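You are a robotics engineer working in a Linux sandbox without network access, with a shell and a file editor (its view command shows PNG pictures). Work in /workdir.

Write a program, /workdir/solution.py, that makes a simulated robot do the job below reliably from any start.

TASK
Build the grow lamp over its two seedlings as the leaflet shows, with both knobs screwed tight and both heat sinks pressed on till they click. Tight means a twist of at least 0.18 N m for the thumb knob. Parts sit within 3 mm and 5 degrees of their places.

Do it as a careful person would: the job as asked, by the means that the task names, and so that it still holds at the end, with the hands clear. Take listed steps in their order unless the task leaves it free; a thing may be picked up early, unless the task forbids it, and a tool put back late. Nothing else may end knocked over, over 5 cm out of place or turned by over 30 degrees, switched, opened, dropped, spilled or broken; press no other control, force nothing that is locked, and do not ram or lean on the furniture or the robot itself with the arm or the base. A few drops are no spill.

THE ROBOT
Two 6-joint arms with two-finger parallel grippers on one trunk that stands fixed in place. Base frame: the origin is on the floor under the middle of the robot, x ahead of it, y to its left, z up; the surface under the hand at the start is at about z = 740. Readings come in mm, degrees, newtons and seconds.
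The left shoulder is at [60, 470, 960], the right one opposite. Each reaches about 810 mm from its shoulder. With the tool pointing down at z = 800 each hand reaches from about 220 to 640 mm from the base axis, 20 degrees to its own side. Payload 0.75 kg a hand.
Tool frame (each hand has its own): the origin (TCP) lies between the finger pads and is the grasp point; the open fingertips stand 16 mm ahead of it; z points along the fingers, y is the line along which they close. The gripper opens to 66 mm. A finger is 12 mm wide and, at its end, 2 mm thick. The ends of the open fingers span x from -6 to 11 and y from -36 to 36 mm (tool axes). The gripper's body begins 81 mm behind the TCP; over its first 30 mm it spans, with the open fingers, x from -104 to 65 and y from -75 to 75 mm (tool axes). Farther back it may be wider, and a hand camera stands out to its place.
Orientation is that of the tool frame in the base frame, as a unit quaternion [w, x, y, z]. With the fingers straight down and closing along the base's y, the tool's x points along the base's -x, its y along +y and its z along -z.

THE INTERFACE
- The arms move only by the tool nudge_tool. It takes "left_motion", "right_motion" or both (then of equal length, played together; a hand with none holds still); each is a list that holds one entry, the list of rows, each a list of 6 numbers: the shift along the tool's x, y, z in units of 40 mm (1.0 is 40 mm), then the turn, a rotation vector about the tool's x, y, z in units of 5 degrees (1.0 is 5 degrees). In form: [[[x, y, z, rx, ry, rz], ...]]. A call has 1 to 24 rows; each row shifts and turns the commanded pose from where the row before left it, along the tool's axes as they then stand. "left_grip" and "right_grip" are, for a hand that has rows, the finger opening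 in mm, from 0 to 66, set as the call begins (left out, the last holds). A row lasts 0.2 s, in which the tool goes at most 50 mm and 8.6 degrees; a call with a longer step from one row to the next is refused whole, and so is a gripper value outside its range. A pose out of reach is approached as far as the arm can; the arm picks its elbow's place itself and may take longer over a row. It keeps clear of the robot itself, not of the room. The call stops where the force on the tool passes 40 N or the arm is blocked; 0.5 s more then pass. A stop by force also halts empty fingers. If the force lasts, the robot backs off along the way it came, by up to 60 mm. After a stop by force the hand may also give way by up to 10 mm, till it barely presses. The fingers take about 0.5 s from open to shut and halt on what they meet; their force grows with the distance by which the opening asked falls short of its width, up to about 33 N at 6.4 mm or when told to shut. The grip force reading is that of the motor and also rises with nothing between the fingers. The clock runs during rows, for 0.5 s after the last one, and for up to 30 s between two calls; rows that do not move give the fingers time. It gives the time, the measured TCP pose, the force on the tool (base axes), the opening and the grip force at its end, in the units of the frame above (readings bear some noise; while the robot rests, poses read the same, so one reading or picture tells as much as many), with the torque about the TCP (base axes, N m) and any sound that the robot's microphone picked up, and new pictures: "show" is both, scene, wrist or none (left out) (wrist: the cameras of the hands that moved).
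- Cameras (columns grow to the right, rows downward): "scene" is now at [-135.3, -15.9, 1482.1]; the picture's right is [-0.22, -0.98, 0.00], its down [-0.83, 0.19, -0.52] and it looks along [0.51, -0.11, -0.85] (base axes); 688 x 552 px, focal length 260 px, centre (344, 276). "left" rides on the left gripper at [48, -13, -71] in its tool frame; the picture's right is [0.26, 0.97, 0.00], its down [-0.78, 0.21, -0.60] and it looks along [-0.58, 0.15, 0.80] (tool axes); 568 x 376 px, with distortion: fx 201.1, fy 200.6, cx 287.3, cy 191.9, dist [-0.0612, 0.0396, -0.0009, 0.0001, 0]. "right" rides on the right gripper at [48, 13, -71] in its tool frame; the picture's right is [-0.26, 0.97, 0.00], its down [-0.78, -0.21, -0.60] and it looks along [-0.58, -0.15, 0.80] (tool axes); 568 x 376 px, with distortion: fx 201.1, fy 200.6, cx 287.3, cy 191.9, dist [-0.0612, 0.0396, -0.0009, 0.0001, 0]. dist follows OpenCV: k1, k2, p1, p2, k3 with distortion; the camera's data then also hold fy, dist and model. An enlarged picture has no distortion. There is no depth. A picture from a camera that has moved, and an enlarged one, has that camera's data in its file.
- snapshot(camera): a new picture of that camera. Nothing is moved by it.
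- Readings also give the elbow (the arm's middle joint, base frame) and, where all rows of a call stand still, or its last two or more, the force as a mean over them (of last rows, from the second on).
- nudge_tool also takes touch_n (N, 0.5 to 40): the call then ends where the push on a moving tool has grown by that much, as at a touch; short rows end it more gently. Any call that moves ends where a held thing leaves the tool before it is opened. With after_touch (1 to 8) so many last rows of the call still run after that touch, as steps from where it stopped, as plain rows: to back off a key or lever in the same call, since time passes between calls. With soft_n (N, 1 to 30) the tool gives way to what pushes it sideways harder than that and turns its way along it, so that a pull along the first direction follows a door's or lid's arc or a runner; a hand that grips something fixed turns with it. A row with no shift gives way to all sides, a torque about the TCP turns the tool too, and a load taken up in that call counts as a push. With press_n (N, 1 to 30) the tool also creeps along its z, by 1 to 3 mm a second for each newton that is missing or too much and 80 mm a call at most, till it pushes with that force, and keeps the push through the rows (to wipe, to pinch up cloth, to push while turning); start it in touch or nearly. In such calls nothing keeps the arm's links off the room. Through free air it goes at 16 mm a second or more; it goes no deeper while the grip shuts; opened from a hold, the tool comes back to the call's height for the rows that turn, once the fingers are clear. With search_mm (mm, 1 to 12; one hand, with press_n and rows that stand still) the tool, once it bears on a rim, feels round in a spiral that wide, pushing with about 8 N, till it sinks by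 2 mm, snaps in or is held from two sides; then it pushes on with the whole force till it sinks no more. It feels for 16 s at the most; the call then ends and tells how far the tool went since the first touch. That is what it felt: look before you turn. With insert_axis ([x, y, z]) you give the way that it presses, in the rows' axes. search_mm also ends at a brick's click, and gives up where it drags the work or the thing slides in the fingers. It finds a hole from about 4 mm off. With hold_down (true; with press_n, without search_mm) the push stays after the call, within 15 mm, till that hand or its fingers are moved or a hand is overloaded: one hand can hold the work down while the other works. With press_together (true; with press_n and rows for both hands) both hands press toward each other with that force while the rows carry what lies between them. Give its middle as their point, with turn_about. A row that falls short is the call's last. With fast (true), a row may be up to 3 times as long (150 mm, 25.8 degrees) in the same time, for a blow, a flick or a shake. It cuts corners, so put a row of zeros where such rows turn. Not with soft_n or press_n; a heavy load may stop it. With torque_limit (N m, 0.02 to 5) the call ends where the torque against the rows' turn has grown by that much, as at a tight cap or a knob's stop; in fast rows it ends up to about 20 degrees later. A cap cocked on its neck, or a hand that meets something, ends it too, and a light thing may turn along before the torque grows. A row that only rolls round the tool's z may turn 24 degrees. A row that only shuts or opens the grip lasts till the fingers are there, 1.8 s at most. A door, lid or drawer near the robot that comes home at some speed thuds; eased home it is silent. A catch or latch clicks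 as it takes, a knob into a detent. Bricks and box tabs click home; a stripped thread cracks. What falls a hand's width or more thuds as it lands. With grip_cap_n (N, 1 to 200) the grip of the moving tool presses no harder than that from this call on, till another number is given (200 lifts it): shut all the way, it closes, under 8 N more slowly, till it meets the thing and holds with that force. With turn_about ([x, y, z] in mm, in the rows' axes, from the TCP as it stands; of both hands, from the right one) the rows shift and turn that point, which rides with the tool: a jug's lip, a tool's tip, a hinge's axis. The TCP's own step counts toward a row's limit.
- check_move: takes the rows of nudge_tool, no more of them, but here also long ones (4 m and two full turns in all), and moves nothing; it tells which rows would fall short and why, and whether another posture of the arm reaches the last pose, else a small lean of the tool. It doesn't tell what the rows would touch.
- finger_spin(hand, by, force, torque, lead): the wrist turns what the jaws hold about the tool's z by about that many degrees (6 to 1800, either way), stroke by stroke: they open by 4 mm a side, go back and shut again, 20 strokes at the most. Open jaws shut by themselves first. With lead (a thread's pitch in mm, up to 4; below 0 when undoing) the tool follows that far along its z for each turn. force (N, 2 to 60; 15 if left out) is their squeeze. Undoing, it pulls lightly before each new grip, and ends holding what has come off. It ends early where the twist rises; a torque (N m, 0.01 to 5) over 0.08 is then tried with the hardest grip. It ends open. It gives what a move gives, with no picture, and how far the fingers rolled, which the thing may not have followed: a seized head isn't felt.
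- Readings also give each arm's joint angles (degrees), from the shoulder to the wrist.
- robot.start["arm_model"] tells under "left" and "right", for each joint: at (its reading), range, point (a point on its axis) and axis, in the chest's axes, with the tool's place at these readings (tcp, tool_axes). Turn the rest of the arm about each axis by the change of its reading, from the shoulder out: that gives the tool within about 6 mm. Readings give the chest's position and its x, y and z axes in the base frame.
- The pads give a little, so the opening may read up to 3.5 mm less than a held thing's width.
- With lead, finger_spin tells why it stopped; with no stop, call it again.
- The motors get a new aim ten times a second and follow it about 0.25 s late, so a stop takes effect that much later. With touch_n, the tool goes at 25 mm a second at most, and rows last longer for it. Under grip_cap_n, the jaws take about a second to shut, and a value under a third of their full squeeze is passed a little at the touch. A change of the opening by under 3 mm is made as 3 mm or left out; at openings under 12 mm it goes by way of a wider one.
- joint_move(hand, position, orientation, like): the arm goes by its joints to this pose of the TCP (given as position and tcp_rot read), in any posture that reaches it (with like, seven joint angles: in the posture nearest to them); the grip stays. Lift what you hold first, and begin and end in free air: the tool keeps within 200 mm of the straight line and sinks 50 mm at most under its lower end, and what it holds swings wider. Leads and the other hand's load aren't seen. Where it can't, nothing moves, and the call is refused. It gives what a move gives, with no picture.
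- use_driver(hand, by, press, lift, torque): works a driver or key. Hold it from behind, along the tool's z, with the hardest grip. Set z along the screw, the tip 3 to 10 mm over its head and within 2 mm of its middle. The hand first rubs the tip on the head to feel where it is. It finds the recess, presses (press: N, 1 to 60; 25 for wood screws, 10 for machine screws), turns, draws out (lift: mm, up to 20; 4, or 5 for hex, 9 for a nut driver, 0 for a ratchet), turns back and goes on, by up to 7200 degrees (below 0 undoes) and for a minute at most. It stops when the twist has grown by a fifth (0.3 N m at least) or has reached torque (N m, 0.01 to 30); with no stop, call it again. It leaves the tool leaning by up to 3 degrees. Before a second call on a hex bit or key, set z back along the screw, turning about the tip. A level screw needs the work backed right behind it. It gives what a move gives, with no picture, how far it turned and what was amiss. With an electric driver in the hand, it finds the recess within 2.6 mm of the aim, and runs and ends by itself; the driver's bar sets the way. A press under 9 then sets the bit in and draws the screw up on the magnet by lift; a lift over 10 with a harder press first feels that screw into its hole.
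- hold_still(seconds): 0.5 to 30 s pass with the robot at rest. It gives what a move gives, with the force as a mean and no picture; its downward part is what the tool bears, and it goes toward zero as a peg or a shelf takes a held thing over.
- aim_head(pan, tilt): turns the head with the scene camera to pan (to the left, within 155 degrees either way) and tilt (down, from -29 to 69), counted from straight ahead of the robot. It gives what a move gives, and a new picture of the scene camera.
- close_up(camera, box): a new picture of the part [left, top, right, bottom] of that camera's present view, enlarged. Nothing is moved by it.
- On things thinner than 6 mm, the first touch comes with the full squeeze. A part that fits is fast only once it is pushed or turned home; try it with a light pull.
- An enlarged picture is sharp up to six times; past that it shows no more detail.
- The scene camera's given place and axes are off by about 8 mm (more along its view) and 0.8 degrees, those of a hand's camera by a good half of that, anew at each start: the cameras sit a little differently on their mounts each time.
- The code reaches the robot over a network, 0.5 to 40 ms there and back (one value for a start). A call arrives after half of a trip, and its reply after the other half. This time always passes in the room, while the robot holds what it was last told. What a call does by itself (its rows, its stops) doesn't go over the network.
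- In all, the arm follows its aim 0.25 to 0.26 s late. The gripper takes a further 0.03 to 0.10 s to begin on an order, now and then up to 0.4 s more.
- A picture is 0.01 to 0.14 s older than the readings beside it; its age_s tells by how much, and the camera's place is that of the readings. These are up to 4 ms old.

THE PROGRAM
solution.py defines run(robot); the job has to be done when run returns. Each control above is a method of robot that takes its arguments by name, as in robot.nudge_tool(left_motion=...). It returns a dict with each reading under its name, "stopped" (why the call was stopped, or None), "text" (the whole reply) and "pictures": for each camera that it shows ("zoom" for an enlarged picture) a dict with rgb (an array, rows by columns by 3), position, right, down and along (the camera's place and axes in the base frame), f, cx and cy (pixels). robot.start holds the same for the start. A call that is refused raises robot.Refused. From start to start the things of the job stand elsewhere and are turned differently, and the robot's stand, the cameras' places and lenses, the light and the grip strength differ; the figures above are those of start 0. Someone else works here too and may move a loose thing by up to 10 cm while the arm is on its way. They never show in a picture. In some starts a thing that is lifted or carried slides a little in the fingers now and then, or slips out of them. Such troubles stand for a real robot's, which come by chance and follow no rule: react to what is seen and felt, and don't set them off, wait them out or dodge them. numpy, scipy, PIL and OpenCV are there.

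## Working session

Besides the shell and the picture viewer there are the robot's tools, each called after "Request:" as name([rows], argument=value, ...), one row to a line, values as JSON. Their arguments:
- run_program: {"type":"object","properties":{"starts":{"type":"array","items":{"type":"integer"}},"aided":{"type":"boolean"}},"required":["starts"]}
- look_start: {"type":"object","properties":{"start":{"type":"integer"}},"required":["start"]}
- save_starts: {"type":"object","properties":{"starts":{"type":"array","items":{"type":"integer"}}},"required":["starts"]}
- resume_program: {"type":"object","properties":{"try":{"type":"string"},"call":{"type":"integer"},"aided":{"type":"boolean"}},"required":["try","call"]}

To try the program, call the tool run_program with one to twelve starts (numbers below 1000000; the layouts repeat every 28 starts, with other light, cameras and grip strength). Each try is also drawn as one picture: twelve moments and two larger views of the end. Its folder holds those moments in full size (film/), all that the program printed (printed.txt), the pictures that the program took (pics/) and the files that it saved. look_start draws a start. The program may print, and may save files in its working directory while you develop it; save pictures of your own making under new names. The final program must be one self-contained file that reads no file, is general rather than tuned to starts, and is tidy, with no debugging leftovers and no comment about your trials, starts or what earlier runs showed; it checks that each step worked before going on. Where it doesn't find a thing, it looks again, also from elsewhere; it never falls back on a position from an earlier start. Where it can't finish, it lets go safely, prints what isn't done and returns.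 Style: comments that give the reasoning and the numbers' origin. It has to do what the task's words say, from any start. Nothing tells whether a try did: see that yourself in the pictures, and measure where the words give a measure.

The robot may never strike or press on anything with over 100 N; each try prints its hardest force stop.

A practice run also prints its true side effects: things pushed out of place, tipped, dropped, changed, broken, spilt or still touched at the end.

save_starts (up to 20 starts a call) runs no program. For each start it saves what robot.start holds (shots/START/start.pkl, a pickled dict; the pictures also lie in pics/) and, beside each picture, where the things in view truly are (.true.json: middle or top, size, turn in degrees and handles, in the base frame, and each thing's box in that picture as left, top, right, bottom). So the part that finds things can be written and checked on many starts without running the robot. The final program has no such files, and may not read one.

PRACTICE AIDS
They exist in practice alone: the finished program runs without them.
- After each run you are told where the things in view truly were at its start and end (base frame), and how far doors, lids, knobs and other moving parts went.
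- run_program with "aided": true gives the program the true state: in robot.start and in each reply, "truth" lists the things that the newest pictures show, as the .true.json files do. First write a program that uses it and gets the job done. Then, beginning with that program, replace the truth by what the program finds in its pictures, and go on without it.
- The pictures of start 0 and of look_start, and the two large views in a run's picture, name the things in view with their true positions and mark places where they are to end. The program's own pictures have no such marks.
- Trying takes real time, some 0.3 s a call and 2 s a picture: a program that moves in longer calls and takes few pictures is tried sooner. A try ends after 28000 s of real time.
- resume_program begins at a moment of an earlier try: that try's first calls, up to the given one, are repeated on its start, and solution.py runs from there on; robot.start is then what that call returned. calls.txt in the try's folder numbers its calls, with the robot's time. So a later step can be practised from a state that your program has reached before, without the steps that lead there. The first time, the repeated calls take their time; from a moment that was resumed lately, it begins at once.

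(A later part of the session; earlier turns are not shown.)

```bash
cd /workdir; for s in 8 13 20 25; do echo "== $s"; grep -E "DROPPING|RESULT|plan_righting|TROUBLE|stock#.*new \([a-z]|make_room|set_aside" runs/034_start$s/out.txt | sed 1,2d | awk '{$2="";print}' | cut -c1-125 | awk 'NR<=48'; done | cut -c1-125 | head -150
```

```text
== 8
58  DROPPING pot [ 402.86 -160.25 767.48]
72  stock#3 gone () new (pot[ 420 -164 740]) missing ()
82  stock#4 gone () new (pot[ 351 -185 740]) missing ()
86  RESULT pot ok [([410.0, 237.0, 780.0], 0), ([352.0, -189.0, 780.0], 0)]
97  DROPPING heat sink [336.93 179.37 775.76]
111  stock#5 gone () new (heat sink[366 198 740]) missing ()
115  RESULT heat sink ok [([365.0, 195.0, 755.0], 0), ([341.0, -129.0, 755.0], 0)]
125  DROPPING shade [ 360.14 -280.86 784.58]
138  stock#6 gone () new (shade/78[ 387 -296 740]) missing ()
138  plan_righting shade/78[ 387 -296 740] -> (16.36,R,(0,-35,0),shade,[21.3 0. 17.8],spot[ 420 -240 740])
162  RESULT shade ok [([421.0, -245.0, 762.0], 0), ([700.0, -200.0, 762.0], 0)]
169  DROPPING light module [275.41 207.99 770.03]
182  stock#7 gone () new (light module[271 213 740]) missing ()
186  RESULT light module ok [([271.0, 210.0, 749.0], 0), ([470.0, -158.0, 749.0], 0)]
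196  DROPPING post [539.25 0.35 781.42]
212  stock#9 gone (light module[ 455 -157 740]) new (light module[ 470 -151 740]) missing (post)
221  stock#12 gone () new (post/90[489 56 740]) missing ()
221  plan_righting post/90[489 56 740] -> (inf)
221  make_room (post/90[489 56 740])
221  TROUBLE no grip reaches the post
278  stock#27 gone () new (post[609 221 740]) missing ()
281  RESULT post ok [([469.0, 46.0, 769.0], 94), ([561.0, 197.0, 832.0], 0)]
293  DROPPING knob [ 420.25 -158.2 794.54]
306  stock#28 gone () new (knob/180[ 394 -159 740]) missing ()
306  plan_righting knob/180[ 394 -159 740] -> (23.56,R,(0,-40,0),knob/90,[12.8 0. 14.5],spot[ 300 -240 740])
316  stock#29 gone () new (knob/180[ 394 -159 740]) missing ()
316  plan_righting knob/180[ 394 -159 740] -> (23.56,R,(0,-40,0),knob/90,[12.8 0. 14.5],spot[ 300 -240 740])
326  stock#30 gone () new (knob[ 386 -156 740]) missing ()
338  stock#31 gone () new (knob[ 386 -156 740]) missing ()
356  stock#34 gone () new (knob/68[ 398 -160 740]) missing ()
356  plan_righting knob/68[ 398 -160 740] -> (inf)
356  make_room (knob/68[ 398 -160 740])
356  set_aside pot[ 354 -186 739] [[ 400.45 -132.95 754.77]
376  plan_righting knob/68[ 398 -160 740] -> (5.34,R,(0,10,0),knob/68,[0. 0. 0.],spot[ 280 -120 740])
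387  stock#35 gone () new (knob/90[ 392 -160 740]) missing ()
387  plan_righting knob/90[ 392 -160 740] -> (13.58,R,(180,15,0),knob/90,[0. 0. 0.],spot[ 360 -200 740])
397  stock#36 gone () new (knob/90[ 392 -159 740]) missing ()
397  plan_righting knob/90[ 392 -159 740] -> (13.58,R,(180,15,0),knob/90,[0. 0. 0.],spot[ 360 -200 740])
409  stock#38 gone () new (knob/68[ 396 -158 740]) missing ()
409  plan_righting knob/68[ 396 -158 740] -> (5.91,R,(180,0,0),knob/68,[0. 0. 0.],spot[ 400 -160 740])
421  stock#40 gone () new (knob/68[ 396 -158 740]) missing ()
421  plan_righting knob/68[ 396 -158 740] -> (5.91,R,(180,0,0),knob/68,[0. 0. 0.],spot[ 400 -160 740])
476  stock#54 gone () new (knob/90[225 247 740]) missing ()
476  plan_righting knob/90[225 247 740] -> (12.70,L,(180,5,0),knob/90,[0. 0. 0.],spot[300 260 740])
490  stock#56 gone () new (knob/90[225 247 740]) missing ()
490  plan_righting knob/90[225 247 740] -> (12.69,L,(180,5,0),knob/90,[0. 0. 0.],spot[300 260 740])
512  stock#60 gone () new (knob[229 32 740]) missing ()
636  RESULT knob FAIL not seen []
== 13
56  DROPPING pot [358.33 218.82 779.04]
69  stock#3 gone () new (pot/81[272 224 740]) missing ()
69  plan_righting pot/81[272 224 740] -> (3.83,L,(0,0,0),pot/81,[0. 0. 0.],spot[300 140 740])
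87  plan_righting pot/81[302 140 740] -> (16.13,R,(180,35,0),pot,[23.6 0. 21.8],spot[ 300 -300 740])
113  RESULT pot ok [([289.0, -304.0, 780.0], 0), ([426.0, 141.0, 780.0], 0)]
124  DROPPING light module [376.95 104.59 784.28]
137  stock#4 gone () new (light module/90[372 95 740]) missing ()
137  plan_righting light module/90[372 95 740] -> (inf,R,(0,15,0),light module/90,[0. 0. 0.],spot[280 100 740])
137  make_room (light module/90[372 95 740])
137  set_aside pot[427 149 740] [[ 349.26 101.28 750. ]
156  plan_righting light module/90[372 95 740] -> (20.16,L,(180,35,0),light module/90,[0. 0. 0.],spot[380 240 740])
167  stock#5 gone () new (light module/90[372 95 740]) missing ()
167  plan_righting light module/90[372 95 740] -> (20.06,L,(180,45,0),light module/90,[0. 0. 0.],spot[380 240 740])
170  plan_righting light module/90[366 93 741] -> (inf)
170  make_room (light module/90[366 93 741])
170  set_aside heat sink[330 55 740] [[ 360.25 70.95 750.79]
190  plan_righting light module/90[366 93 741] -> (inf,L,(0,30,0),light module/90,[0. 0. 0.],spot[280 40 740])
190  make_room (light module/90[366 93 741])
190  TROUBLE no grip reaches the light module
200  plan_righting light module/90[366 93 741] -> (inf,L,(0,30,0),light module/90,[0. 0. 0.],spot[280 40 740])
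200  make_room (light module/90[366 93 741])
200  TROUBLE no grip reaches the light module
210  plan_righting light module/90[366 93 741] -> (inf,L,(0,30,0),light module/90,[0. 0. 0.],spot[280 40 740])
210  make_room (light module/90[366 93 741])
210  TROUBLE no grip reaches the light module
220  plan_righting light module/90[366 93 741] -> (inf,L,(0,30,0),light module/90,[0. 0. 0.],spot[280 40 740])
220  make_room (light module/90[366 93 741])
220  TROUBLE no grip reaches the light module
221  RESULT light module FAIL no grip reaches the light module [([369.0, 88.0, 753.0], 90), ([315.0, -251.0, 749.0], 0)]
233  DROPPING shade [381.03 179.47 767.28]
249  stock#10 gone () new (shade[372 117 740]) missing ()
261  stock#12 gone () new (shade[372 118 740]) missing ()
273  stock#14 gone () new (shade/78[377 119 740]) missing ()
273  plan_righting shade/78[377 119 740] -> (6.80,L,(180,0,0),shade/78,[0. 0. 0.],spot[340 40 740])
285  stock#16 gone () new (shade/78[376 119 740]) missing ()
285  plan_righting shade/78[376 119 740] -> (6.80,L,(180,0,0),shade/78,[0. 0. 0.],spot[340 40 740])
302  stock#20 gone () new (shade/180[374 127 740]) missing ()
302  plan_righting shade/180[374 127 740] -> (6.79,L,(315,0,0),shade/180,[0. 0. 0.],spot[340 40 740])
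320  stock#24 gone () new (shade/180[374 127 740]) missing ()
320  plan_righting shade/180[374 127 740] -> (6.79,L,(315,0,0),shade/180,[0. 0. 0.],spot[340 40 740])
467  RESULT shade FAIL not seen [([453.0, -419.0, 762.0], 0), ([371.0, 114.0, 767.0], 119)]
479  DROPPING heat sink [401.13 158.06 780.81]
492  stock#69 gone () new (heat sink[399 161 740]) missing ()
496  RESULT heat sink ok [([327.0, -365.0, 755.0], 0), ([398.0, 154.0, 755.0], 0)]
506  DROPPING post [379.09 238.67 790.65]
521  stock#71 gone () new (post/90[319 157 740]) missing ()
521  plan_righting post/90[319 157 740] -> (8.42,L,(180,15,0),post/90,[0. 0. 0.],spot[340 140 740])
540  plan_righting post/90[342 141 740] -> (16.82,L,(180,40,0),post,[10. 0. 82.2],spot[280 280 740])
== 20
56  DROPPING knob [ 422.15 -161.01 796.36]
71  stock#4 gone () new (knob/90[ 365 -147 740]) missing ()
71  plan_righting knob/90[ 365 -147 740] -> (8.77,R,(180,0,0),knob/90,[0. 0. 0.],spot[ 340 -300 740])
83  stock#6 gone () new (knob/90[ 365 -147 740]) missing ()
83  plan_righting knob/90[ 365 -147 740] -> (8.76,R,(180,0,0),knob/90,[0. 0. 0.],spot[ 340 -300 740])
102  plan_righting knob/90[ 339 -300 740] -> (21.50,R,(0,-40,0),knob,[14.5 0. 13.2],spot[ 480 -180 740])
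126  RESULT knob ok [([479.0, -181.0, 753.0], 0), ([520.0, -332.0, 753.0], 0)]
137  DROPPING shade [ 560.35 -177.86 783.97]
151  stock#7 gone () new (shade/180[ 517 -149 740]) missing ()
151  plan_righting shade/180[ 517 -149 740] -> (6.51,R,(90,0,0),shade/180,[0. 0. 0.],spot[ 400 -160 740])
168  plan_righting shade/180[ 399 -160 740] -> (5.68,R,(120,0,0),shade/180,[0. 0. 0.],spot[ 400 -160 740])
186  plan_righting shade/180[ 398 -160 740] -> (5.68,R,(120,0,0),shade/180,[0. 0. 0.],spot[ 400 -160 740])
203  plan_righting shade/180[ 400 -160 740] -> (5.68,R,(120,0,0),shade/180,[0. 0. 0.],spot[ 400 -160 740])
220  plan_righting shade/180[ 400 -159 740] -> (5.67,R,(120,0,0),shade/180,[0. 0. 0.],spot[ 400 -160 740])
237  plan_righting shade/180[ 399 -160 740] -> (5.68,R,(120,0,0),shade/180,[0. 0. 0.],spot[ 400 -160 740])
256  plan_righting shade/180[ 403 -159 740] -> (5.68,R,(120,0,0),shade/180,[0. 0. 0.],spot[ 400 -160 740])
273  plan_righting shade/180[ 400 -160 740] -> (5.68,R,(120,0,0),shade/180,[0. 0. 0.],spot[ 400 -160 740])
291  plan_righting shade/180[ 402 -159 740] -> (5.68,R,(120,0,0),shade/180,[0. 0. 0.],spot[ 400 -160 740])
308  plan_righting shade/180[ 401 -161 740] -> (5.68,R,(120,0,0),shade/180,[0. 0. 0.],spot[ 400 -160 740])
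325  plan_righting shade/180[ 399 -159 740] -> (5.68,R,(120,0,0),shade/180,[0. 0. 0.],spot[ 400 -160 740])
345  plan_righting shade/180[ 400 -160 740] -> (5.68,R,(120,0,0),shade/180,[0. 0. 0.],spot[ 400 -160 740])
362  plan_righting shade/180[ 397 -161 740] -> (5.68,R,(120,0,0),shade/180,[0. 0. 0.],spot[ 400 -160 740])
379  plan_righting shade/180[ 400 -160 740] -> (5.68,R,(120,0,0),shade/180,[0. 0. 0.],spot[ 400 -160 740])
399  plan_righting shade/180[ 400 -161 740] -> (5.68,R,(120,0,0),shade/180,[0. 0. 0.],spot[ 400 -160 740])
417  plan_righting shade/180[ 401 -159 740] -> (5.68,R,(120,0,0),shade/180,[0. 0. 0.],spot[ 400 -160 740])
434  plan_righting shade/180[ 401 -160 740] -> (5.68,R,(120,0,0),shade/180,[0. 0. 0.],spot[ 400 -160 740])
451  plan_righting shade/180[ 400 -160 740] -> (5.68,R,(120,0,0),shade/180,[0. 0. 0.],spot[ 400 -160 740])
473  plan_righting shade/180[ 401 -160 740] -> (5.68,R,(120,0,0),shade/180,[0. 0. 0.],spot[ 400 -160 740])
493  plan_righting shade/180[ 401 -159 740] -> (5.68,R,(120,0,0),shade/180,[0. 0. 0.],spot[ 400 -160 740])
510  plan_righting shade/180[ 399 -160 740] -> (5.68,R,(120,0,0),shade/180,[0. 0. 0.],spot[ 400 -160 740])
530  plan_righting shade/180[ 400 -160 740] -> (5.68,R,(120,0,0),shade/180,[0. 0. 0.],spot[ 400 -160 740])
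547  plan_righting shade/180[ 400 -160 740] -> (5.68,R,(120,0,0),shade/180,[0. 0. 0.],spot[ 400 -160 740])
564  plan_righting shade/180[ 403 -158 740] -> (5.68,R,(120,0,0),shade/180,[0. 0. 0.],spot[ 400 -160 740])
583  RESULT shade FAIL the same step is tried over and over []
591  DROPPING heat sink [ 398.28 -121.35 797.55]
604  stock#8 gone () new (heat sink/180[418 -97 740]) missing ()
604  plan_righting heat sink/180[418 -97 740] -> (17.42,R,(345,45,0),heat sink/90,[15.3 0. 24. ],spot[ 440 -240 740])
614  stock#9 gone () new (heat sink/180[418 -97 740]) missing ()
614  plan_righting heat sink/180[418 -97 740] -> (17.42,R,(345,45,0),heat sink/90,[15.3 0. 24. ],spot[ 440 -240 740])
634  plan_righting heat sink/90[ 439 -241 740] -> (25.29,R,(0,-40,0),heat sink,[24. 0. 15.7],spot[ 420 -300 740])
658  RESULT heat sink ok [([419.0, -303.0, 755.0], 0), ([362.0, -235.0, 755.0], 0)]
666  DROPPING light module [ 340.72 -138.66 771.61]
679  stock#10 gone () new (light module[ 323 -124 740]) missing ()
683  RESULT light module ok [([357.0, 247.0, 749.0], 0), ([325.0, -126.0, 749.0], 0)]
694  DROPPING pot [438.53 219.79 770.82]
707  stock#11 gone () new (pot/81[420 191 740]) missing ()
707  plan_righting pot/81[420 191 740] -> (16.33,L,(180,35,0),pot,[23.6 0. 21.8],spot[340 320 740])
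733  RESULT pot ok [([348.0, 319.0, 780.0], 0), ([693.0, 284.0, 780.0], 0)]
== 25
57  DROPPING pot [399.44 61.07 786.42]
70  stock#3 gone () new (pot/81[416 176 740]) missing ()
```

```bash
cd /workdir && wc -l src/*.py && cat build.sh && cat src/50_plan.py
```

```text
    97 src/00_head.py
   147 src/10_shapes.py
   177 src/15_parts.py
   172 src/20_vision.py
   198 src/30_arm.py
   235 src/40_rig.py
   228 src/45_survey.py
   243 src/50_plan.py
   266 src/55_handling.py
   319 src/60_job.py
  2082 total
#!/bin/bash
# build.sh [final] | [-s checkpoint.bin] [-n stop_after] [-q] [extra.py]
cd /workdir
if [ "$1" = final ]; then cat src/*.py > solution.py; exit; fi
S=""; N=99; V=True; X=""
while [ $# -gt 0 ]; do case $1 in -s) S=$(base64 -w0 $2); python3 -c "import pickle,zlib;print('resume at call',pickle.loads(zlib.decompress(open('$2','rb').read()))['n'])"; shift;; -n) N=$2; shift;; -q) V=False;; *) X=$1;; esac; shift; done
{ cat src/*.py; echo; echo "STATE='$S'; STOP_AFTER=$N; VERBOSE=$V; TRACED='mount pick put let_go calibrate screw stroke press straighten drag make_room set_aside open_up recover survey find_lamp move_lamp forget'.split()"; cat dev/wrap.py $X; } > solution.py
python3 -c "exec(open('solution.py').read())"


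# ---------------------------------------------------------------- planning grips

LEANS = range(0, 55, 5)  # beyond 50 degrees the hand's camera meets the table
SMALL = (POST, POT, KNOB, SHADE, MODULE, SINK)


class Place:
    """Where a part goes: a point in the frame of the thing that carries it (none: a spot on the table).

    depth is how far the part travels from first meeting its carrier till it is seated, and over how much
    higher it must be to come in sideways. It is turned like its carrier, or like the thing given as guide.
    """

    def __init__(self, carrier, at, depth=0.0, over=0.0, yaw=0.0, guide=None):
        self.carrier, self.at, self.depth, self.yaw = carrier, np.array(at, float), depth, yaw
        self.clear, self.guide, self.marks = depth + over, guide or carrier, [carrier] if carrier else []

    @property
    def pose(self):
        if not self.carrier:
            return upright(self.at, self.yaw)
        return upright(apply(self.carrier.pose, self.at), yaw_of(self.guide.pose))

    def focus(self, mark):
        """The point of that mark that matters for this place."""
        return raised(self.pose, self.depth)[:3, 3]


class Studs(Place):
    """The bar's place, given by the tips of the two studs."""

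    def __init__(self, posts):
        super().__init__(posts[0], (0, 0, 0), POST_TOP - SHOULDER)
        self.marks = posts

    @property
    def pose(self):
        a, b = (self.focus(post) for post in self.marks)
        way = (a - b) / norm(a - b)
        # The camera looks along the bar, and its error along its sight grows with the square of the distance.
        middle = np.average([a - STUD * way, b + STUD * way], 0, [post.seen_from ** -4 for post in self.marks])
        return upright(middle - self.depth * UP, np.degrees(np.arctan2(way[1], way[0])))

    def focus(self, mark):
        return apply(mark.pose, (0, 0, POST_TOP))


def cheapest(options):
    """The option with the least first entry, or one that costs infinitely much."""
    return min(options, key=lambda option: option[0], default=(np.inf,))


def in_way(points, thing, margin=9.0):
    """Whether any of the points comes within that margin of a small part."""
    near = norm(points[:, :2] - thing.at[:2], axis=1) < thing.kind.radius + margin
    return (points[near, 2] < thing.at[2] + thing.kind.height + 3).any()


class Planner(Surveyor):
    """Chooses arm and grip for each move of a part. Costs are in rough units of risk."""

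    def strain(self, arm, tool, gap, ground, rise):
        """The cost of having the hand at this pose and rising from it; infinite if that can't be done."""
        slack = arm.slack(tool)
        if min(slack, arm.slack(raised(tool, rise))) < ground.spare / 2:
            return np.inf
        q = arm.angles(tool)
        near, wide = ground.headroom(self.body(arm, q, gap, load=False))
        return 2 * (wide < 0) + 2 * max(0, 1 - slack / 16) + abs(q[5]) / 120 + abs(q[3]) / 40 if near > 0 else np.inf

    def grips(self, arm, kind, m, ground, rise=0, headings=None, leans=LEANS):
        """The cost of each grip (heading, lean, offset) that is possible on a part at m."""
        # More than 60 mm off its middle the bar may swing in a weak grip: a last resort, never planned ahead.
        last_resort = np.inf if ground.spare else 10
        costs = {(heading, lean, offset): abs(lean) / 15 + (offset / 25 if offset <= 60 else last_resort)
                 + self.strain(arm, standing(m) @ kind.grip(heading, lean, offset), kind.opening, ground,
                               max(rise, kind.hover))
                 for heading, lean, offset in itertools.product(headings or kind.headings, leans, kind.offsets)}
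        return {grip: cost for grip, cost in costs.items() if cost < np.inf}

    def best_grip(self, kind, m, ground):
        """The best grip of either arm on a part at m: cost, arm, grip."""
        return cheapest((cost, arm, grip) for arm in self.arms for grip, cost in self.grips(arm, kind, m, ground).items())

    def strokes(self, arm, knob, place):
        """The grips on a knob at its place that can be turned clockwise by 45 degrees or more: cost, grip, how far."""
        m = place.pose
        costs = self.grips(arm, KNOB, m, self.ground(knob), place.clear + 20)
        for (heading, lean, offset), cost in costs.items():
            roll, span = arm.angles(m @ KNOB.grip(heading, lean))[5], 0
            while span < 270 and ((heading - span - 15) % 360, lean, offset) in costs:
                roll, before = arm.angles(m @ KNOB.grip(heading - span - 15, lean))[5], roll
                if abs(roll - before) > 90:
                    break
                span += 15
            if span >= 45:
                yield cost + lean / 8, (heading, lean, offset), span

    def endings(self, arm, thing, place):
        """The cost of each grip with which the thing can be put in that place."""
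        if thing.kind is KNOB:
            return {grip: cost for cost, grip, _ in self.strokes(arm, thing, place)}
        return self.grips(arm, thing.kind, place.pose, self.ground(thing), place.clear + 20)

    @staticmethod
    def pair(kind, first, second):
        """The cheapest two grips that are the same on the part, up to its symmetry: cost, first, second."""
        best = {}
        for grip in sorted(second, key=second.get, reverse=True):
            best[grip[0] % kind.symmetry if kind.keyed else 0, *grip[1:]] = grip
        pairs = [(grip, best.get((grip[0] % kind.symmetry if kind.keyed else 0, *grip[1:]))) for grip in first]
        return min([(first[a] + second[b], a, b) for a, b in pairs if b], default=(np.inf, None, None))

    def lamp(self):
        """Stand-ins for the tall parts of the finished lamp: pots and posts, then what the posts carry."""
        top = PLATE + SHOULDER
        parts = ((POT, HOLE, PLATE + 2.5), (POST, STUD, PLATE), (BAR, 0, top), (KNOB, STUD, top + BAR_TOP),
                 (SINK, HOLE, top + 25))
        return [Thing(kind, self.base.pose @ pose((side * x, 0, z))) for kind, x, z in parts for side in (-1, 1)]

    def spots(self, thing, taboo=np.zeros((0, 3))):
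        """Bare spots for a part to wait on, clear of the taboo points; the middle, which both arms reach, first."""
        bare = self.table & (self.ground(thing).tops < TABLE + 1)
        bare[tuple(cells_of(taboo[taboo[:, 2] < TABLE + thing.kind.height + 15]).T)] = False
        points = grid((220, 560), (-380, 380), pitch=20)
        room = CELL * ndimage.distance_transform_edt(bare)[tuple(cells_of(points).T)] - thing.kind.proper.radius
        found = []
        for i in np.argsort(np.abs(points[:, 1]) + points[:, 0] - 4 * np.minimum(room, 35)):
            if room[i] > 15 and all(norm(points[i] - other) > 45 for other in found):
                found.append(points[i])
        return [(*point, TABLE) for point in found[:10]]

    def layovers(self, thing, starts, spots):
        """The ways to set the thing down on these spots: cost, arm, grip, spot, grip there; and the grips there."""
        kind, ground = thing.kind, self.ground(thing)
        for spot in spots:
            there = {arm: self.grips(arm, kind, pose(spot), ground, headings=range(0, 360, 15)) for arm in self.arms}
            for yaw in range(0, kind.symmetry if kind.keyed else 1, 15):
                turned = {arm: {((heading - yaw) % 360, *rest): cost for (heading, *rest), cost in there[arm].items()
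                                if (heading - yaw) % 360 in kind.headings} for arm in self.arms}
                for arm in starts:
                    cost, a, b = self.pair(kind, starts[arm], turned[arm])
                    yield (cost, arm, a, Place(None, spot, yaw=yaw), b), turned

    def plan(self, thing, place):
        """The cheapest next move of the thing towards its place: cost, arm, grip, where to, grip there."""
        kind, ground = thing.kind, self.ground(thing)
        starts = {arm: self.grips(arm, kind, thing.pose, ground) for arm in self.arms}
        ends = {arm: self.endings(arm, thing, place) for arm in self.arms}
        moves = [(cost, arm, a, place, b) for arm in self.arms for cost, a, b in [self.pair(kind, starts[arm], ends[arm])]]
        # Setting a part down on the way costs time and is one more chance for a slip.
        least = 6 + sum(min([np.inf] + [c for costs in side.values() for c in costs.values()]) for side in (starts, ends))
        if kind in SMALL and cheapest(moves)[0] > least + 2:
            for (cost, *move), there in self.layovers(thing, starts, self.spots(thing)):
                moves.append((cost + 6 + min(self.pair(kind, there[arm], ends[arm])[0] for arm in self.arms), *move))
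        return cheapest(moves)

    def plan_aside(self, thing, starts, taboo=np.zeros((0, 3))):
        """The cheapest move of the thing to a spot from which it can be taken even when the lamp stands."""
        spots, later = self.spots(thing, taboo), self.ground(thing, coming=self.lamp())
        ease = {spot: self.best_grip(thing.kind, pose(spot), later)[0] for spot in spots}
        return cheapest((cost + ease[tuple(spot.at)], arm, a, spot, b)
                        for (cost, arm, a, spot, b), _ in self.layovers(thing, starts, spots))

    def tipping_grips(self, arm, kind, m, ground):
        """The cost of each grip on a lying part at m that is leant far enough to give it a quarter turn."""
        def leant_enough(heading, lean, _):
            tool = kind.tipping(heading, lean) @ kind.grip(heading, lean)
            return tilt_of(tool) > 127 and apply(tool, BODY)[:, 2].min() > 3

        costs = self.grips(arm, kind, m, ground, leans=(-50, -45, -40, -35, -25, 25, 35, 40, 45, 50))
        return {grip: cost for grip, cost in costs.items()
                if (not kind.keyed or grip[0] == 180 * (grip[1] > 0)) and leant_enough(*grip)}

    def plan_righting(self, thing):
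        """The cheapest move of a lying part towards upright: cost, arm, grip, next kind, change of frame, spot.

        Where no hand can lean over it the right way, it is first laid down turned.
        """
        kind, ground = thing.kind, self.ground(thing)
        bare = self.table & (ground.wide < TABLE + 1)
        for goal in (kind.next, kind):
            spots = [Place(None, spot, yaw=yaw) for spot in self.spots(thing) for yaw in range(0, 360, 20)
                     if bare[tuple(cells_of(apply(upright(spot, yaw), goal.shape.hull)).T)].all()]
            onward = {spot: min([np.inf if goal is kind else 12] + [
                cost for arm in self.arms if goal is not kind.proper
                for cost in self.tipping_grips(arm, goal, spot.pose, ground).values()]) for spot in spots}
            moves = []
            for arm in self.arms:
                starts = (self.grips if goal is kind else self.tipping_grips)(arm, kind, thing.pose, ground)
                # What can be done with the part afterwards depends on the lean alone.
                by_lean = {grip[1]: grip for grip in sorted(starts, key=starts.get, reverse=True)}
                for grip, spot in itertools.product(by_lean.values(), spots):
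                    change = np.eye(4) if goal is kind else kind.tipping(*grip[:2])
                    cost = self.strain(arm, spot.pose @ change @ kind.grip(*grip), goal.opening, ground, goal.hover)
                    moves.append((starts[grip] + cost + onward[spot], arm, grip, goal, change, spot))
            if cheapest(moves)[0] < np.inf:
                break
        return cheapest(moves)

    def drags(self, bar, ground):
        """Ways to pull the bar along with shut fingers in a big hole: cost, arm, tool poses, end pose, swept points."""
        rim = BAR.shape.solids[0].hull[::4]
        for arm, side in itertools.product(self.arms, (-1, 1)):
            hole = (side * HOLE, 0, 0)
            over = pose(apply(bar.pose, hole) + 2.5 * UP)
            hooks = sorted(((lean / 15 + self.strain(arm, over @ BAR.grip(heading, lean), 0, ground, BAR.hover), heading, lean)
                            for heading in range(0, 360, 15) for lean in LEANS))[:3]
            for (cost, heading, lean), way in itertools.product(hooks, np.radians(range(0, 360, 20))):
                step = 10 * np.array([np.cos(way), np.sin(way), 0])
                # The fingers cross the hole's play, about one step, before they bear on its wall.
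                m, tools, swept = bar.pose, [shifted(over @ BAR.grip(heading, lean), i * step) for i in (0, 1)], []
                while cost < np.inf and len(tools) < 16 and step @ (arm.shoulder - m[:3, 3]) > 0:
                    # A rod that rubs on the table turns as if it had a radius of gyration of a third of its length.
                    spin = np.cross(m[:3, :3] @ hole, step)[2] / (HOLE ** 2 + 88 ** 2)
                    m = shifted(swivel(apply(m, hole), np.degrees(spin)) @ m, step)
                    tools = tools + [shifted(tools[-1], step)]
                    if ground.headroom(apply(m, rim) + 2 * UP)[0] < 0 or self.strain(arm, tools[-1], 0, ground, BAR.hover) > 9:
                        break
                    swept = swept + [apply(m, rim), self.body(arm, arm.angles(tools[-1]), 0)]
                    if len(tools) % 2:
                        yield cost + len(tools) / 10, arm, tools, m, np.vstack(swept)

    def plan_room(self, thing, coming=(), gone=()):
        """How to get at a thing that no grip reaches: cost, parts to set aside, points to keep clear, drag.

        coming will stand there by the time that it is taken, and gone will be gone.
        """
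        kind, movable = thing.kind, [other for other in self.loose(*SMALL) if other is not thing]
        then, options = self.ground(thing, *movable, coming=coming), []
        drags = self.drags(thing, self.ground(thing, *movable)) if kind is BAR and thing.at[2] < TABLE + 10 else ()
        for effort, puller, tools, m, swept in [(0, None, None, thing.pose, np.zeros((0, 3))), *drags]:
            crossed = {other for other in movable if in_way(swept, other)}
            for arm in [puller] if puller else self.arms:
                for grip, cost in self.grips(arm, kind, m, then).items():
                    body = self.body(arm, arm.angles(standing(m) @ kind.grip(*grip)), kind.opening)
                    aside = crossed | {other for other in movable if other not in gone and in_way(body, other)}
                    if aside or puller:
                        options.append((effort + cost + 3 * len(aside), aside, np.vstack([swept, body]),
                                        puller and (puller, tools)))
        return cheapest(options)
```

```bash
cd /workdir && cat src/55_handling.py
```

```text
# ---------------------------------------------------------------- picking and placing

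class Handler(Planner):
    """Picks parts up and puts them in their places, looking before and after each contact."""

    sought = None

    def sight(self, arm, thing, sink=3.0, tilt=0.7, least=SEEN):
        """Measure a part with the hand's camera; tells whether it stands about where it was thought to."""
        kind = thing.kind
        reach, spin = (8, 8) if thing.measured else (14, 12 if kind.radius > 40 else 90)
        spin = min(90 if kind is KNOB else spin, kind.symmetry / 2)
        view = self.view(arm, apply(thing.pose, kind.shape.hull), reach + 3)
        m, share, _ = locate([view], kind.shape, thing.pose, (reach, reach, sink, 0, 0, spin),
                             (5, 5, sink / 2, tilt, tilt, 5 if spin else 0.01), self.others(thing))
        if share > least:
            thing.pose, thing.measured = m, True
        return share > least

    def sight_load(self, arm):
        """Measure how the load lies in the fingers; it may have slid or swung between the pads."""
        thing, kind = arm.load, arm.load.kind
        hull = apply(thing.pose, kind.shape.hull)
        view = self.view(arm, np.vstack([hull, hull - (kind.slide + 5) * UP]), 5)
        held, pads = view.tool @ arm.hold, upright(apply(view.tool, (0, 0, 9)), yaw_of(view.tool))
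        spin = 12 if kind in (KNOB, SINK) else 0  # these two may turn as the fingers shut
        # The fingers' gap shows that it is there, so a poorer match will do against a background of its colour.
        best = 0.7 * SEEN
        for swing in (0, -8, 8, -16, 16, -24, 24):
            for slide in (0, *np.arange(5, kind.slide + 11, 6), -5):
                m = pads @ pose(by=(0, swing, 0)) @ inv(pads) @ raised(held, -slide)
                found, share, _ = locate([view], kind.shape, m, (3.5, 2.5, 3.5, 0, 4, spin),
                                         (3, 2, 3, 1, 5, 3 if kind.symmetry else .01), frame=inv(m) @ pads)
                # A swing is rare, and it fits part of a round outline by chance: it must match clearly better.
                share -= 0.008 * max(0, norm(turn_of(inv(held[:3, :3]) @ found[:3, :3])[:2]) - 3)
                if share > best:
                    arm.hold, best = inv(view.tool) @ found, share + 0.04
                if best > 0.84:
                    break
            if best > 0.6 and swing >= 0:
                break
        thing.pose = arm.tool @ arm.hold

    def sight_mark(self, arm, place, mark, kind, earlier=()):
        """Measure the place with the camera that measures the part, so that their errors cancel.

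        Earlier views from elsewhere are fitted along with this one. Gives the view if the mark was seen.
        """
        hull, focus, found = apply(mark.pose, mark.kind.shape.hull), place.focus(mark), []
        frame = inv(mark.pose) @ upright(focus, yaw_of(mark.pose))
        for reach, spin in ((4, 2 * (mark.kind is BAR)), (12, 5 * mark.kind.keyed)):
            view = self.view(arm, hull[norm(hull - focus, axis=1) < kind.surround], reach + 1)
            freedom = (3, 3, 1.5, .4, .4, 1 + spin if mark.kind.symmetry else .01)
            m, share, _ = locate([view], mark.kind.shape, mark.pose, (reach, reach, 2, 0, 0, spin), freedom,
                                 self.others(mark), frame)
            found.append((share, m, view))
            if share > SEEN + 0.1:
                break
        share, m, view = max(found, key=lambda match: match[0])
        if share < SEEN:
            return None
        if earlier:
            m = fit([view, *earlier], mark.kind.shape, m, freedom, others=self.others(mark), frame=frame)[0]
        if norm((m - mark.pose)[:2, 3]) > 6:
            self.move_lamp(mark.pose, m)
        mark.pose, mark.seen_from = m, norm(view.camera[:3, 3] - focus)
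        return view

    def approach(self, arm, thing, tool):
        """Go over the thing and measure it. One that is not there is searched for, and False is given."""
        self.travel(arm, raised(tool, thing.kind.hover))
        # A part that was shifted along itself or overturned still matches in part. So a fair match counts only
        # where the part has just been searched for, or where leaves may hide it.
        fresh, self.sought = self.sought is thing.kind, None
        if self.sight(arm, thing, least=SEEN if fresh or thing.kind is POT else SEEN + 0.2):
            return True
        self.sought, self.phantoms = thing.kind, self.phantoms + (thing,) * fresh
        self.forget(thing)
        self.survey(thing.at)
        return False

    def reach_down(self, arm, kind, tool):
        """From over a part down to its grip."""
        arm.glide(raised(tool, kind.hover - 6), side=1.2, spin=1.5)
        arm.line(raised(tool, 4), 10)
        # A stretched arm may stay this high by friction alone. Each further move puts the aim more right.
        for _ in range(3):
            if arm.tool[2, 3] > tool[2, 3] + 10 and arm.push > 9:
                break
            arm.line(tool)
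            if abs(arm.tool[2, 3] - tool[2, 3]) < 1.5:
                break
        if arm.tool[2, 3] > tool[2, 3] + 6:
            raise Trouble(f"the fingers met something over the {kind.name}")

    def shut(self, arm, kind, force):
        gap = arm.grip(0, force, 4)
        if not kind.width - 4.5 < gap < kind.width + 2:
            raise Trouble(f"the fingers shut to {gap} mm on the {kind.name}")

    def pick(self, arm, thing, grip):
        """Take the thing with that grip. Gives False, with nothing touched, if it stands otherwise than planned."""
        kind, planned, guessed = thing.kind, thing.pose, not thing.measured
        arm.opening = kind.opening
        if not self.approach(arm, thing, standing(planned) @ kind.grip(*grip)):
            return False
        turned = wrap(yaw_of(thing.pose) - yaw_of(planned))
        if kind.keyed and abs(turned) > 6:
            return False
        tool = standing(thing.pose) @ kind.grip(grip[0] - turned * (not kind.keyed), *grip[1:])
        # The head's camera places things only to some millimetres, which is too coarse for a narrow squeeze.
        # A post is left out: from the side, its turn and its distance can't be told apart.
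        for other in self.loose(POT, KNOB, SHADE, MODULE, SINK):
            if not other.measured and in_way(apply(tool, gripper_points(kind.opening)), other, 15):
                guessed |= self.sight(arm, other)
        if guessed and self.strain(arm, tool, kind.opening, self.ground(thing), kind.hover) == np.inf:
            return False
        self.reach_down(arm, kind, tool)
        self.shut(arm, kind, kind.force)
        # The fingers centre the part between them.
        arm.load, arm.hold, arm.source, arm.width = thing, inv(arm.tool) @ thing.pose, (thing.pose, grip), kind.width
        arm.hold[1, 3] -= apply(arm.hold, inv(thing.pose)[:3] @ np.append(tool[:3, 3], 1))[1]
        arm.line(raised(arm.tool, 30), 10, 0)
        return True

    def let_go(self, arm, kind):
        """Ease off, open, and rise clear of the part."""
        arm.relax()
        arm.load = None
        arm.grip(kind.opening, rows=2)
        arm.line(raised(arm.tool, kind.hover), 12)

    def peeks(self, arm, place, mark, tool):
        """Three unlike poses near the place from which the camera sees that mark past the load, the best first."""
        ground, thing, clear = self.ground(), arm.load, place.clear + arm.load.kind.slide
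        level, focus = upright(tool[:3, 3], yaw_of(tool)), place.focus(mark)
        found = [(-np.inf, raised(tool, clear + 20))]
        # The bar hides its far stud till the hand goes towards that or swings the bar aside.
        # The camera of a leant hand looks nearly level, and sees what is below only from farther back.
        far, lean = apply(inv(level), focus)[0] * (thing.kind is BAR), 180 - tilt_of(tool)
        backs = np.arange(min(far, 0) - 25, max(far, 2 * lean) + 26, 25)
        for back, aside, above, swing in itertools.product(backs, (-50, -25, 0, 25, 50), (20, 35),
                                                           (0, -30, 30) if abs(far) > 70 else (0,)):
            m = shifted(swivel(tool[:3, 3], swing) @ tool, level[:3, :3] @ (back, aside, clear + above))
            if arm.slack(m) < 0 or ground.headroom(self.body(arm, arm.angles(m), arm.gap))[0] < 8:
                continue
            view = self.masked(View(arm.lens, m @ arm.mount), arm, m)
            edges = view.outline(mark.kind.shape, mark.pose, [(thing.kind.shape, m @ arm.hold)])[0]
            seen = edges.weight[norm(apply(mark.pose, edges.at) - focus, axis=1) < thing.kind.surround].sum()
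            found.append((np.log(1 + seen * view.scale(focus)) - norm([back, aside, above, 3 * swing]) / 250, m))
        chosen = []
        for _, m in sorted(found, key=lambda option: -option[0]):
            if all(span_of(m, other) > 45 for other in chosen):
                chosen.append(m)
        return chosen[:3]

    def sight_place(self, arm, place, tool, looks):
        """Measure the load, and each mark of its place from that many sides; the nearest mark comes last."""
        views = []
        for mark in sorted(place.marks, key=lambda mark: -norm(place.focus(mark) - tool[:3, 3])):
            views = []
            for m in self.peeks(arm, place, mark, tool):
                if len(views) < looks:
                    self.travel(arm, m)
                    self.sight_load(arm)
                    views += filter(None, [self.sight_mark(arm, place, mark, arm.load.kind, views)])
        if not views:
            raise Trouble(f"the place for the {arm.load.kind.name} is not seen")

    def put(self, arm, place, grip):
        """Bring the load into its place, with that grip's heading; it is still held afterwards."""
        kind = arm.load.kind
        # The load's turn at its place follows from how it lies in the fingers.
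        turned = wrap(grip[0] - heading_of(inv(arm.hold)))
        turned = np.round(turned / kind.symmetry) * kind.symmetry if kind.keyed and place.carrier else turned

        def seated():
            return place.pose @ upright((0, 0, 0), turned) @ inv(arm.hold)

        if not place.carrier:
            self.travel(arm, raised(seated(), 20 + kind.slide))
            self.sight_load(arm)
            arm.line(raised(seated(), 12))
            if self.lower(arm, place, seated(), 12) > 7:
                self.clutter[norm(MAP_POINTS - place.at, axis=2) < 20] = TABLE + 30
                raise Trouble(f"the {kind.name} does not come down on the table")
            return
        for attempt in range(4):
            # One look leaves the distance in doubt, so there are two if it wasn't enough.
            self.sight_place(arm, place, seated(), 2 if attempt else 1)
            if self.feel_in(arm, place, seated, attempt):
                return
        raise Trouble(f"the {kind.name} does not go in")

    def feel_in(self, arm, place, seated, attempt):
        """Try the spot that was measured, then a spiral round it; tells whether the load went in."""
        kind, least, enough = arm.load.kind, -np.inf, place.depth / 2
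        if kind.thread:
            # A knob slides on by only 3 mm, too little to tell by sight alone. So its height on top of the stud
            # is felt first: off its bore, along the line of the pads, which keep it from tipping.
            top = self.tap(arm, place, seated() @ pose((0, 6 * (-1) ** attempt, 0)))
            least, enough = kind.thread / 2, kind.thread + np.clip(top - kind.thread - 1.6, 0, 2.4)
            self.back_off(arm, place, top)
        for i, radius in enumerate((0, 1.0, 1.3, 1.6, 1.9, 2.2)):
            angle, tool = 2.4 * (7 * attempt + i), seated()  # the golden angle spreads the tries evenly
            twist = 0.5 * radius * kind.per_mm * np.sin(1.7 * angle) * (kind not in SMALL)
            aside = radius * np.array([np.cos(angle), np.sin(angle), 0])
            height = self.tap(arm, place, shifted(swivel(tool[:3, 3], twist) @ tool, aside))
            if least < height < enough:
                return True
            self.back_off(arm, place, height)
        return False

    def back_off(self, arm, place, height):
        arm.line(raised(arm.tool, max(place.depth + 12 - height, 12)), 8, 0)
        self.sight_load(arm)

    def lower(self, arm, place, tool, level):
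        """From that level over the tool's pose, lower the load till it is held up; gives its height over its seat."""
        seat = (tool @ arm.hold)[2, 3]
        height = arm.load.at[2] - seat
        while level > -9:
            # The arm presses with 2 N for each mm that it stays behind, so steps are short near the rim and the seat.
            before, step = height, 7 if 8 < height < place.depth - 4 else 4
            level -= step
            arm.line(raised(tool, level), 3, 0)
            height = arm.load.at[2] - seat
            if height > level + 2.5 and (height > before - step / 3 or height < 1.5 or arm.push > 22):
                break
        return height

    def tap(self, arm, place, tool):
        """Bring the load straight down on its place once; gives how high over its seat it then is."""
        load, level = arm.load, place.depth + 4
        if norm((arm.tool - tool)[:2, 3]) > 8:
            arm.line(raised(tool, max(place.clear + 18, (arm.true_pose(arm.plan) - tool)[2, 3] - 10)))
            arm.line(raised(tool, level + 10))
        arm.glide(raised(tool, level), arm.hold[:3, 3], 0.6, 0.5 * load.kind.per_mm)
        height = self.lower(arm, place, tool, level)
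        # The bar swings between the pads if only one end finds its stud, and a knob's slide in them would mislead.
        if load.kind is KNOB or load.kind is BAR and height < place.depth - 4:
            self.sight_load(arm)
            ends = np.outer((-1, 1), (STUD * (load.kind is BAR), 0, 0))
            height = apply(load.pose, ends)[:, 2].max() - place.pose[2, 3]
        return height

    def sits(self, arm, thing, place):
        """Whether the part that was just let go is seen seated in its place."""
        # It is sought as it was last held, and then upright at the height of its seat.
        for thing.pose in (thing.pose, upright((*thing.at[:2], place.pose[2, 3]), yaw_of(thing.pose))):
            if self.sight(arm, thing, sink=6, tilt=3):
                break
        else:
            self.forget(thing)
            raise Trouble(f"the {thing.kind.name} is not seen where it was put")
        # A part that looks amiss gets a second chance, with its place measured from this very pose.
        for again in (False, True):
            for mark in place.marks * again:
                self.sight_mark(arm, place, mark, thing.kind)
            miss = inv(place.pose) @ thing.pose
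            askew = abs(wrap(yaw_of(miss), thing.kind.symmetry)) if thing.kind.keyed and place.carrier else 0
            if norm(miss[:2, 3]) < 4 and miss[2, 3] < 3 and max(tilt_of(miss), askew) < 3.5:
                return True
        return False
```

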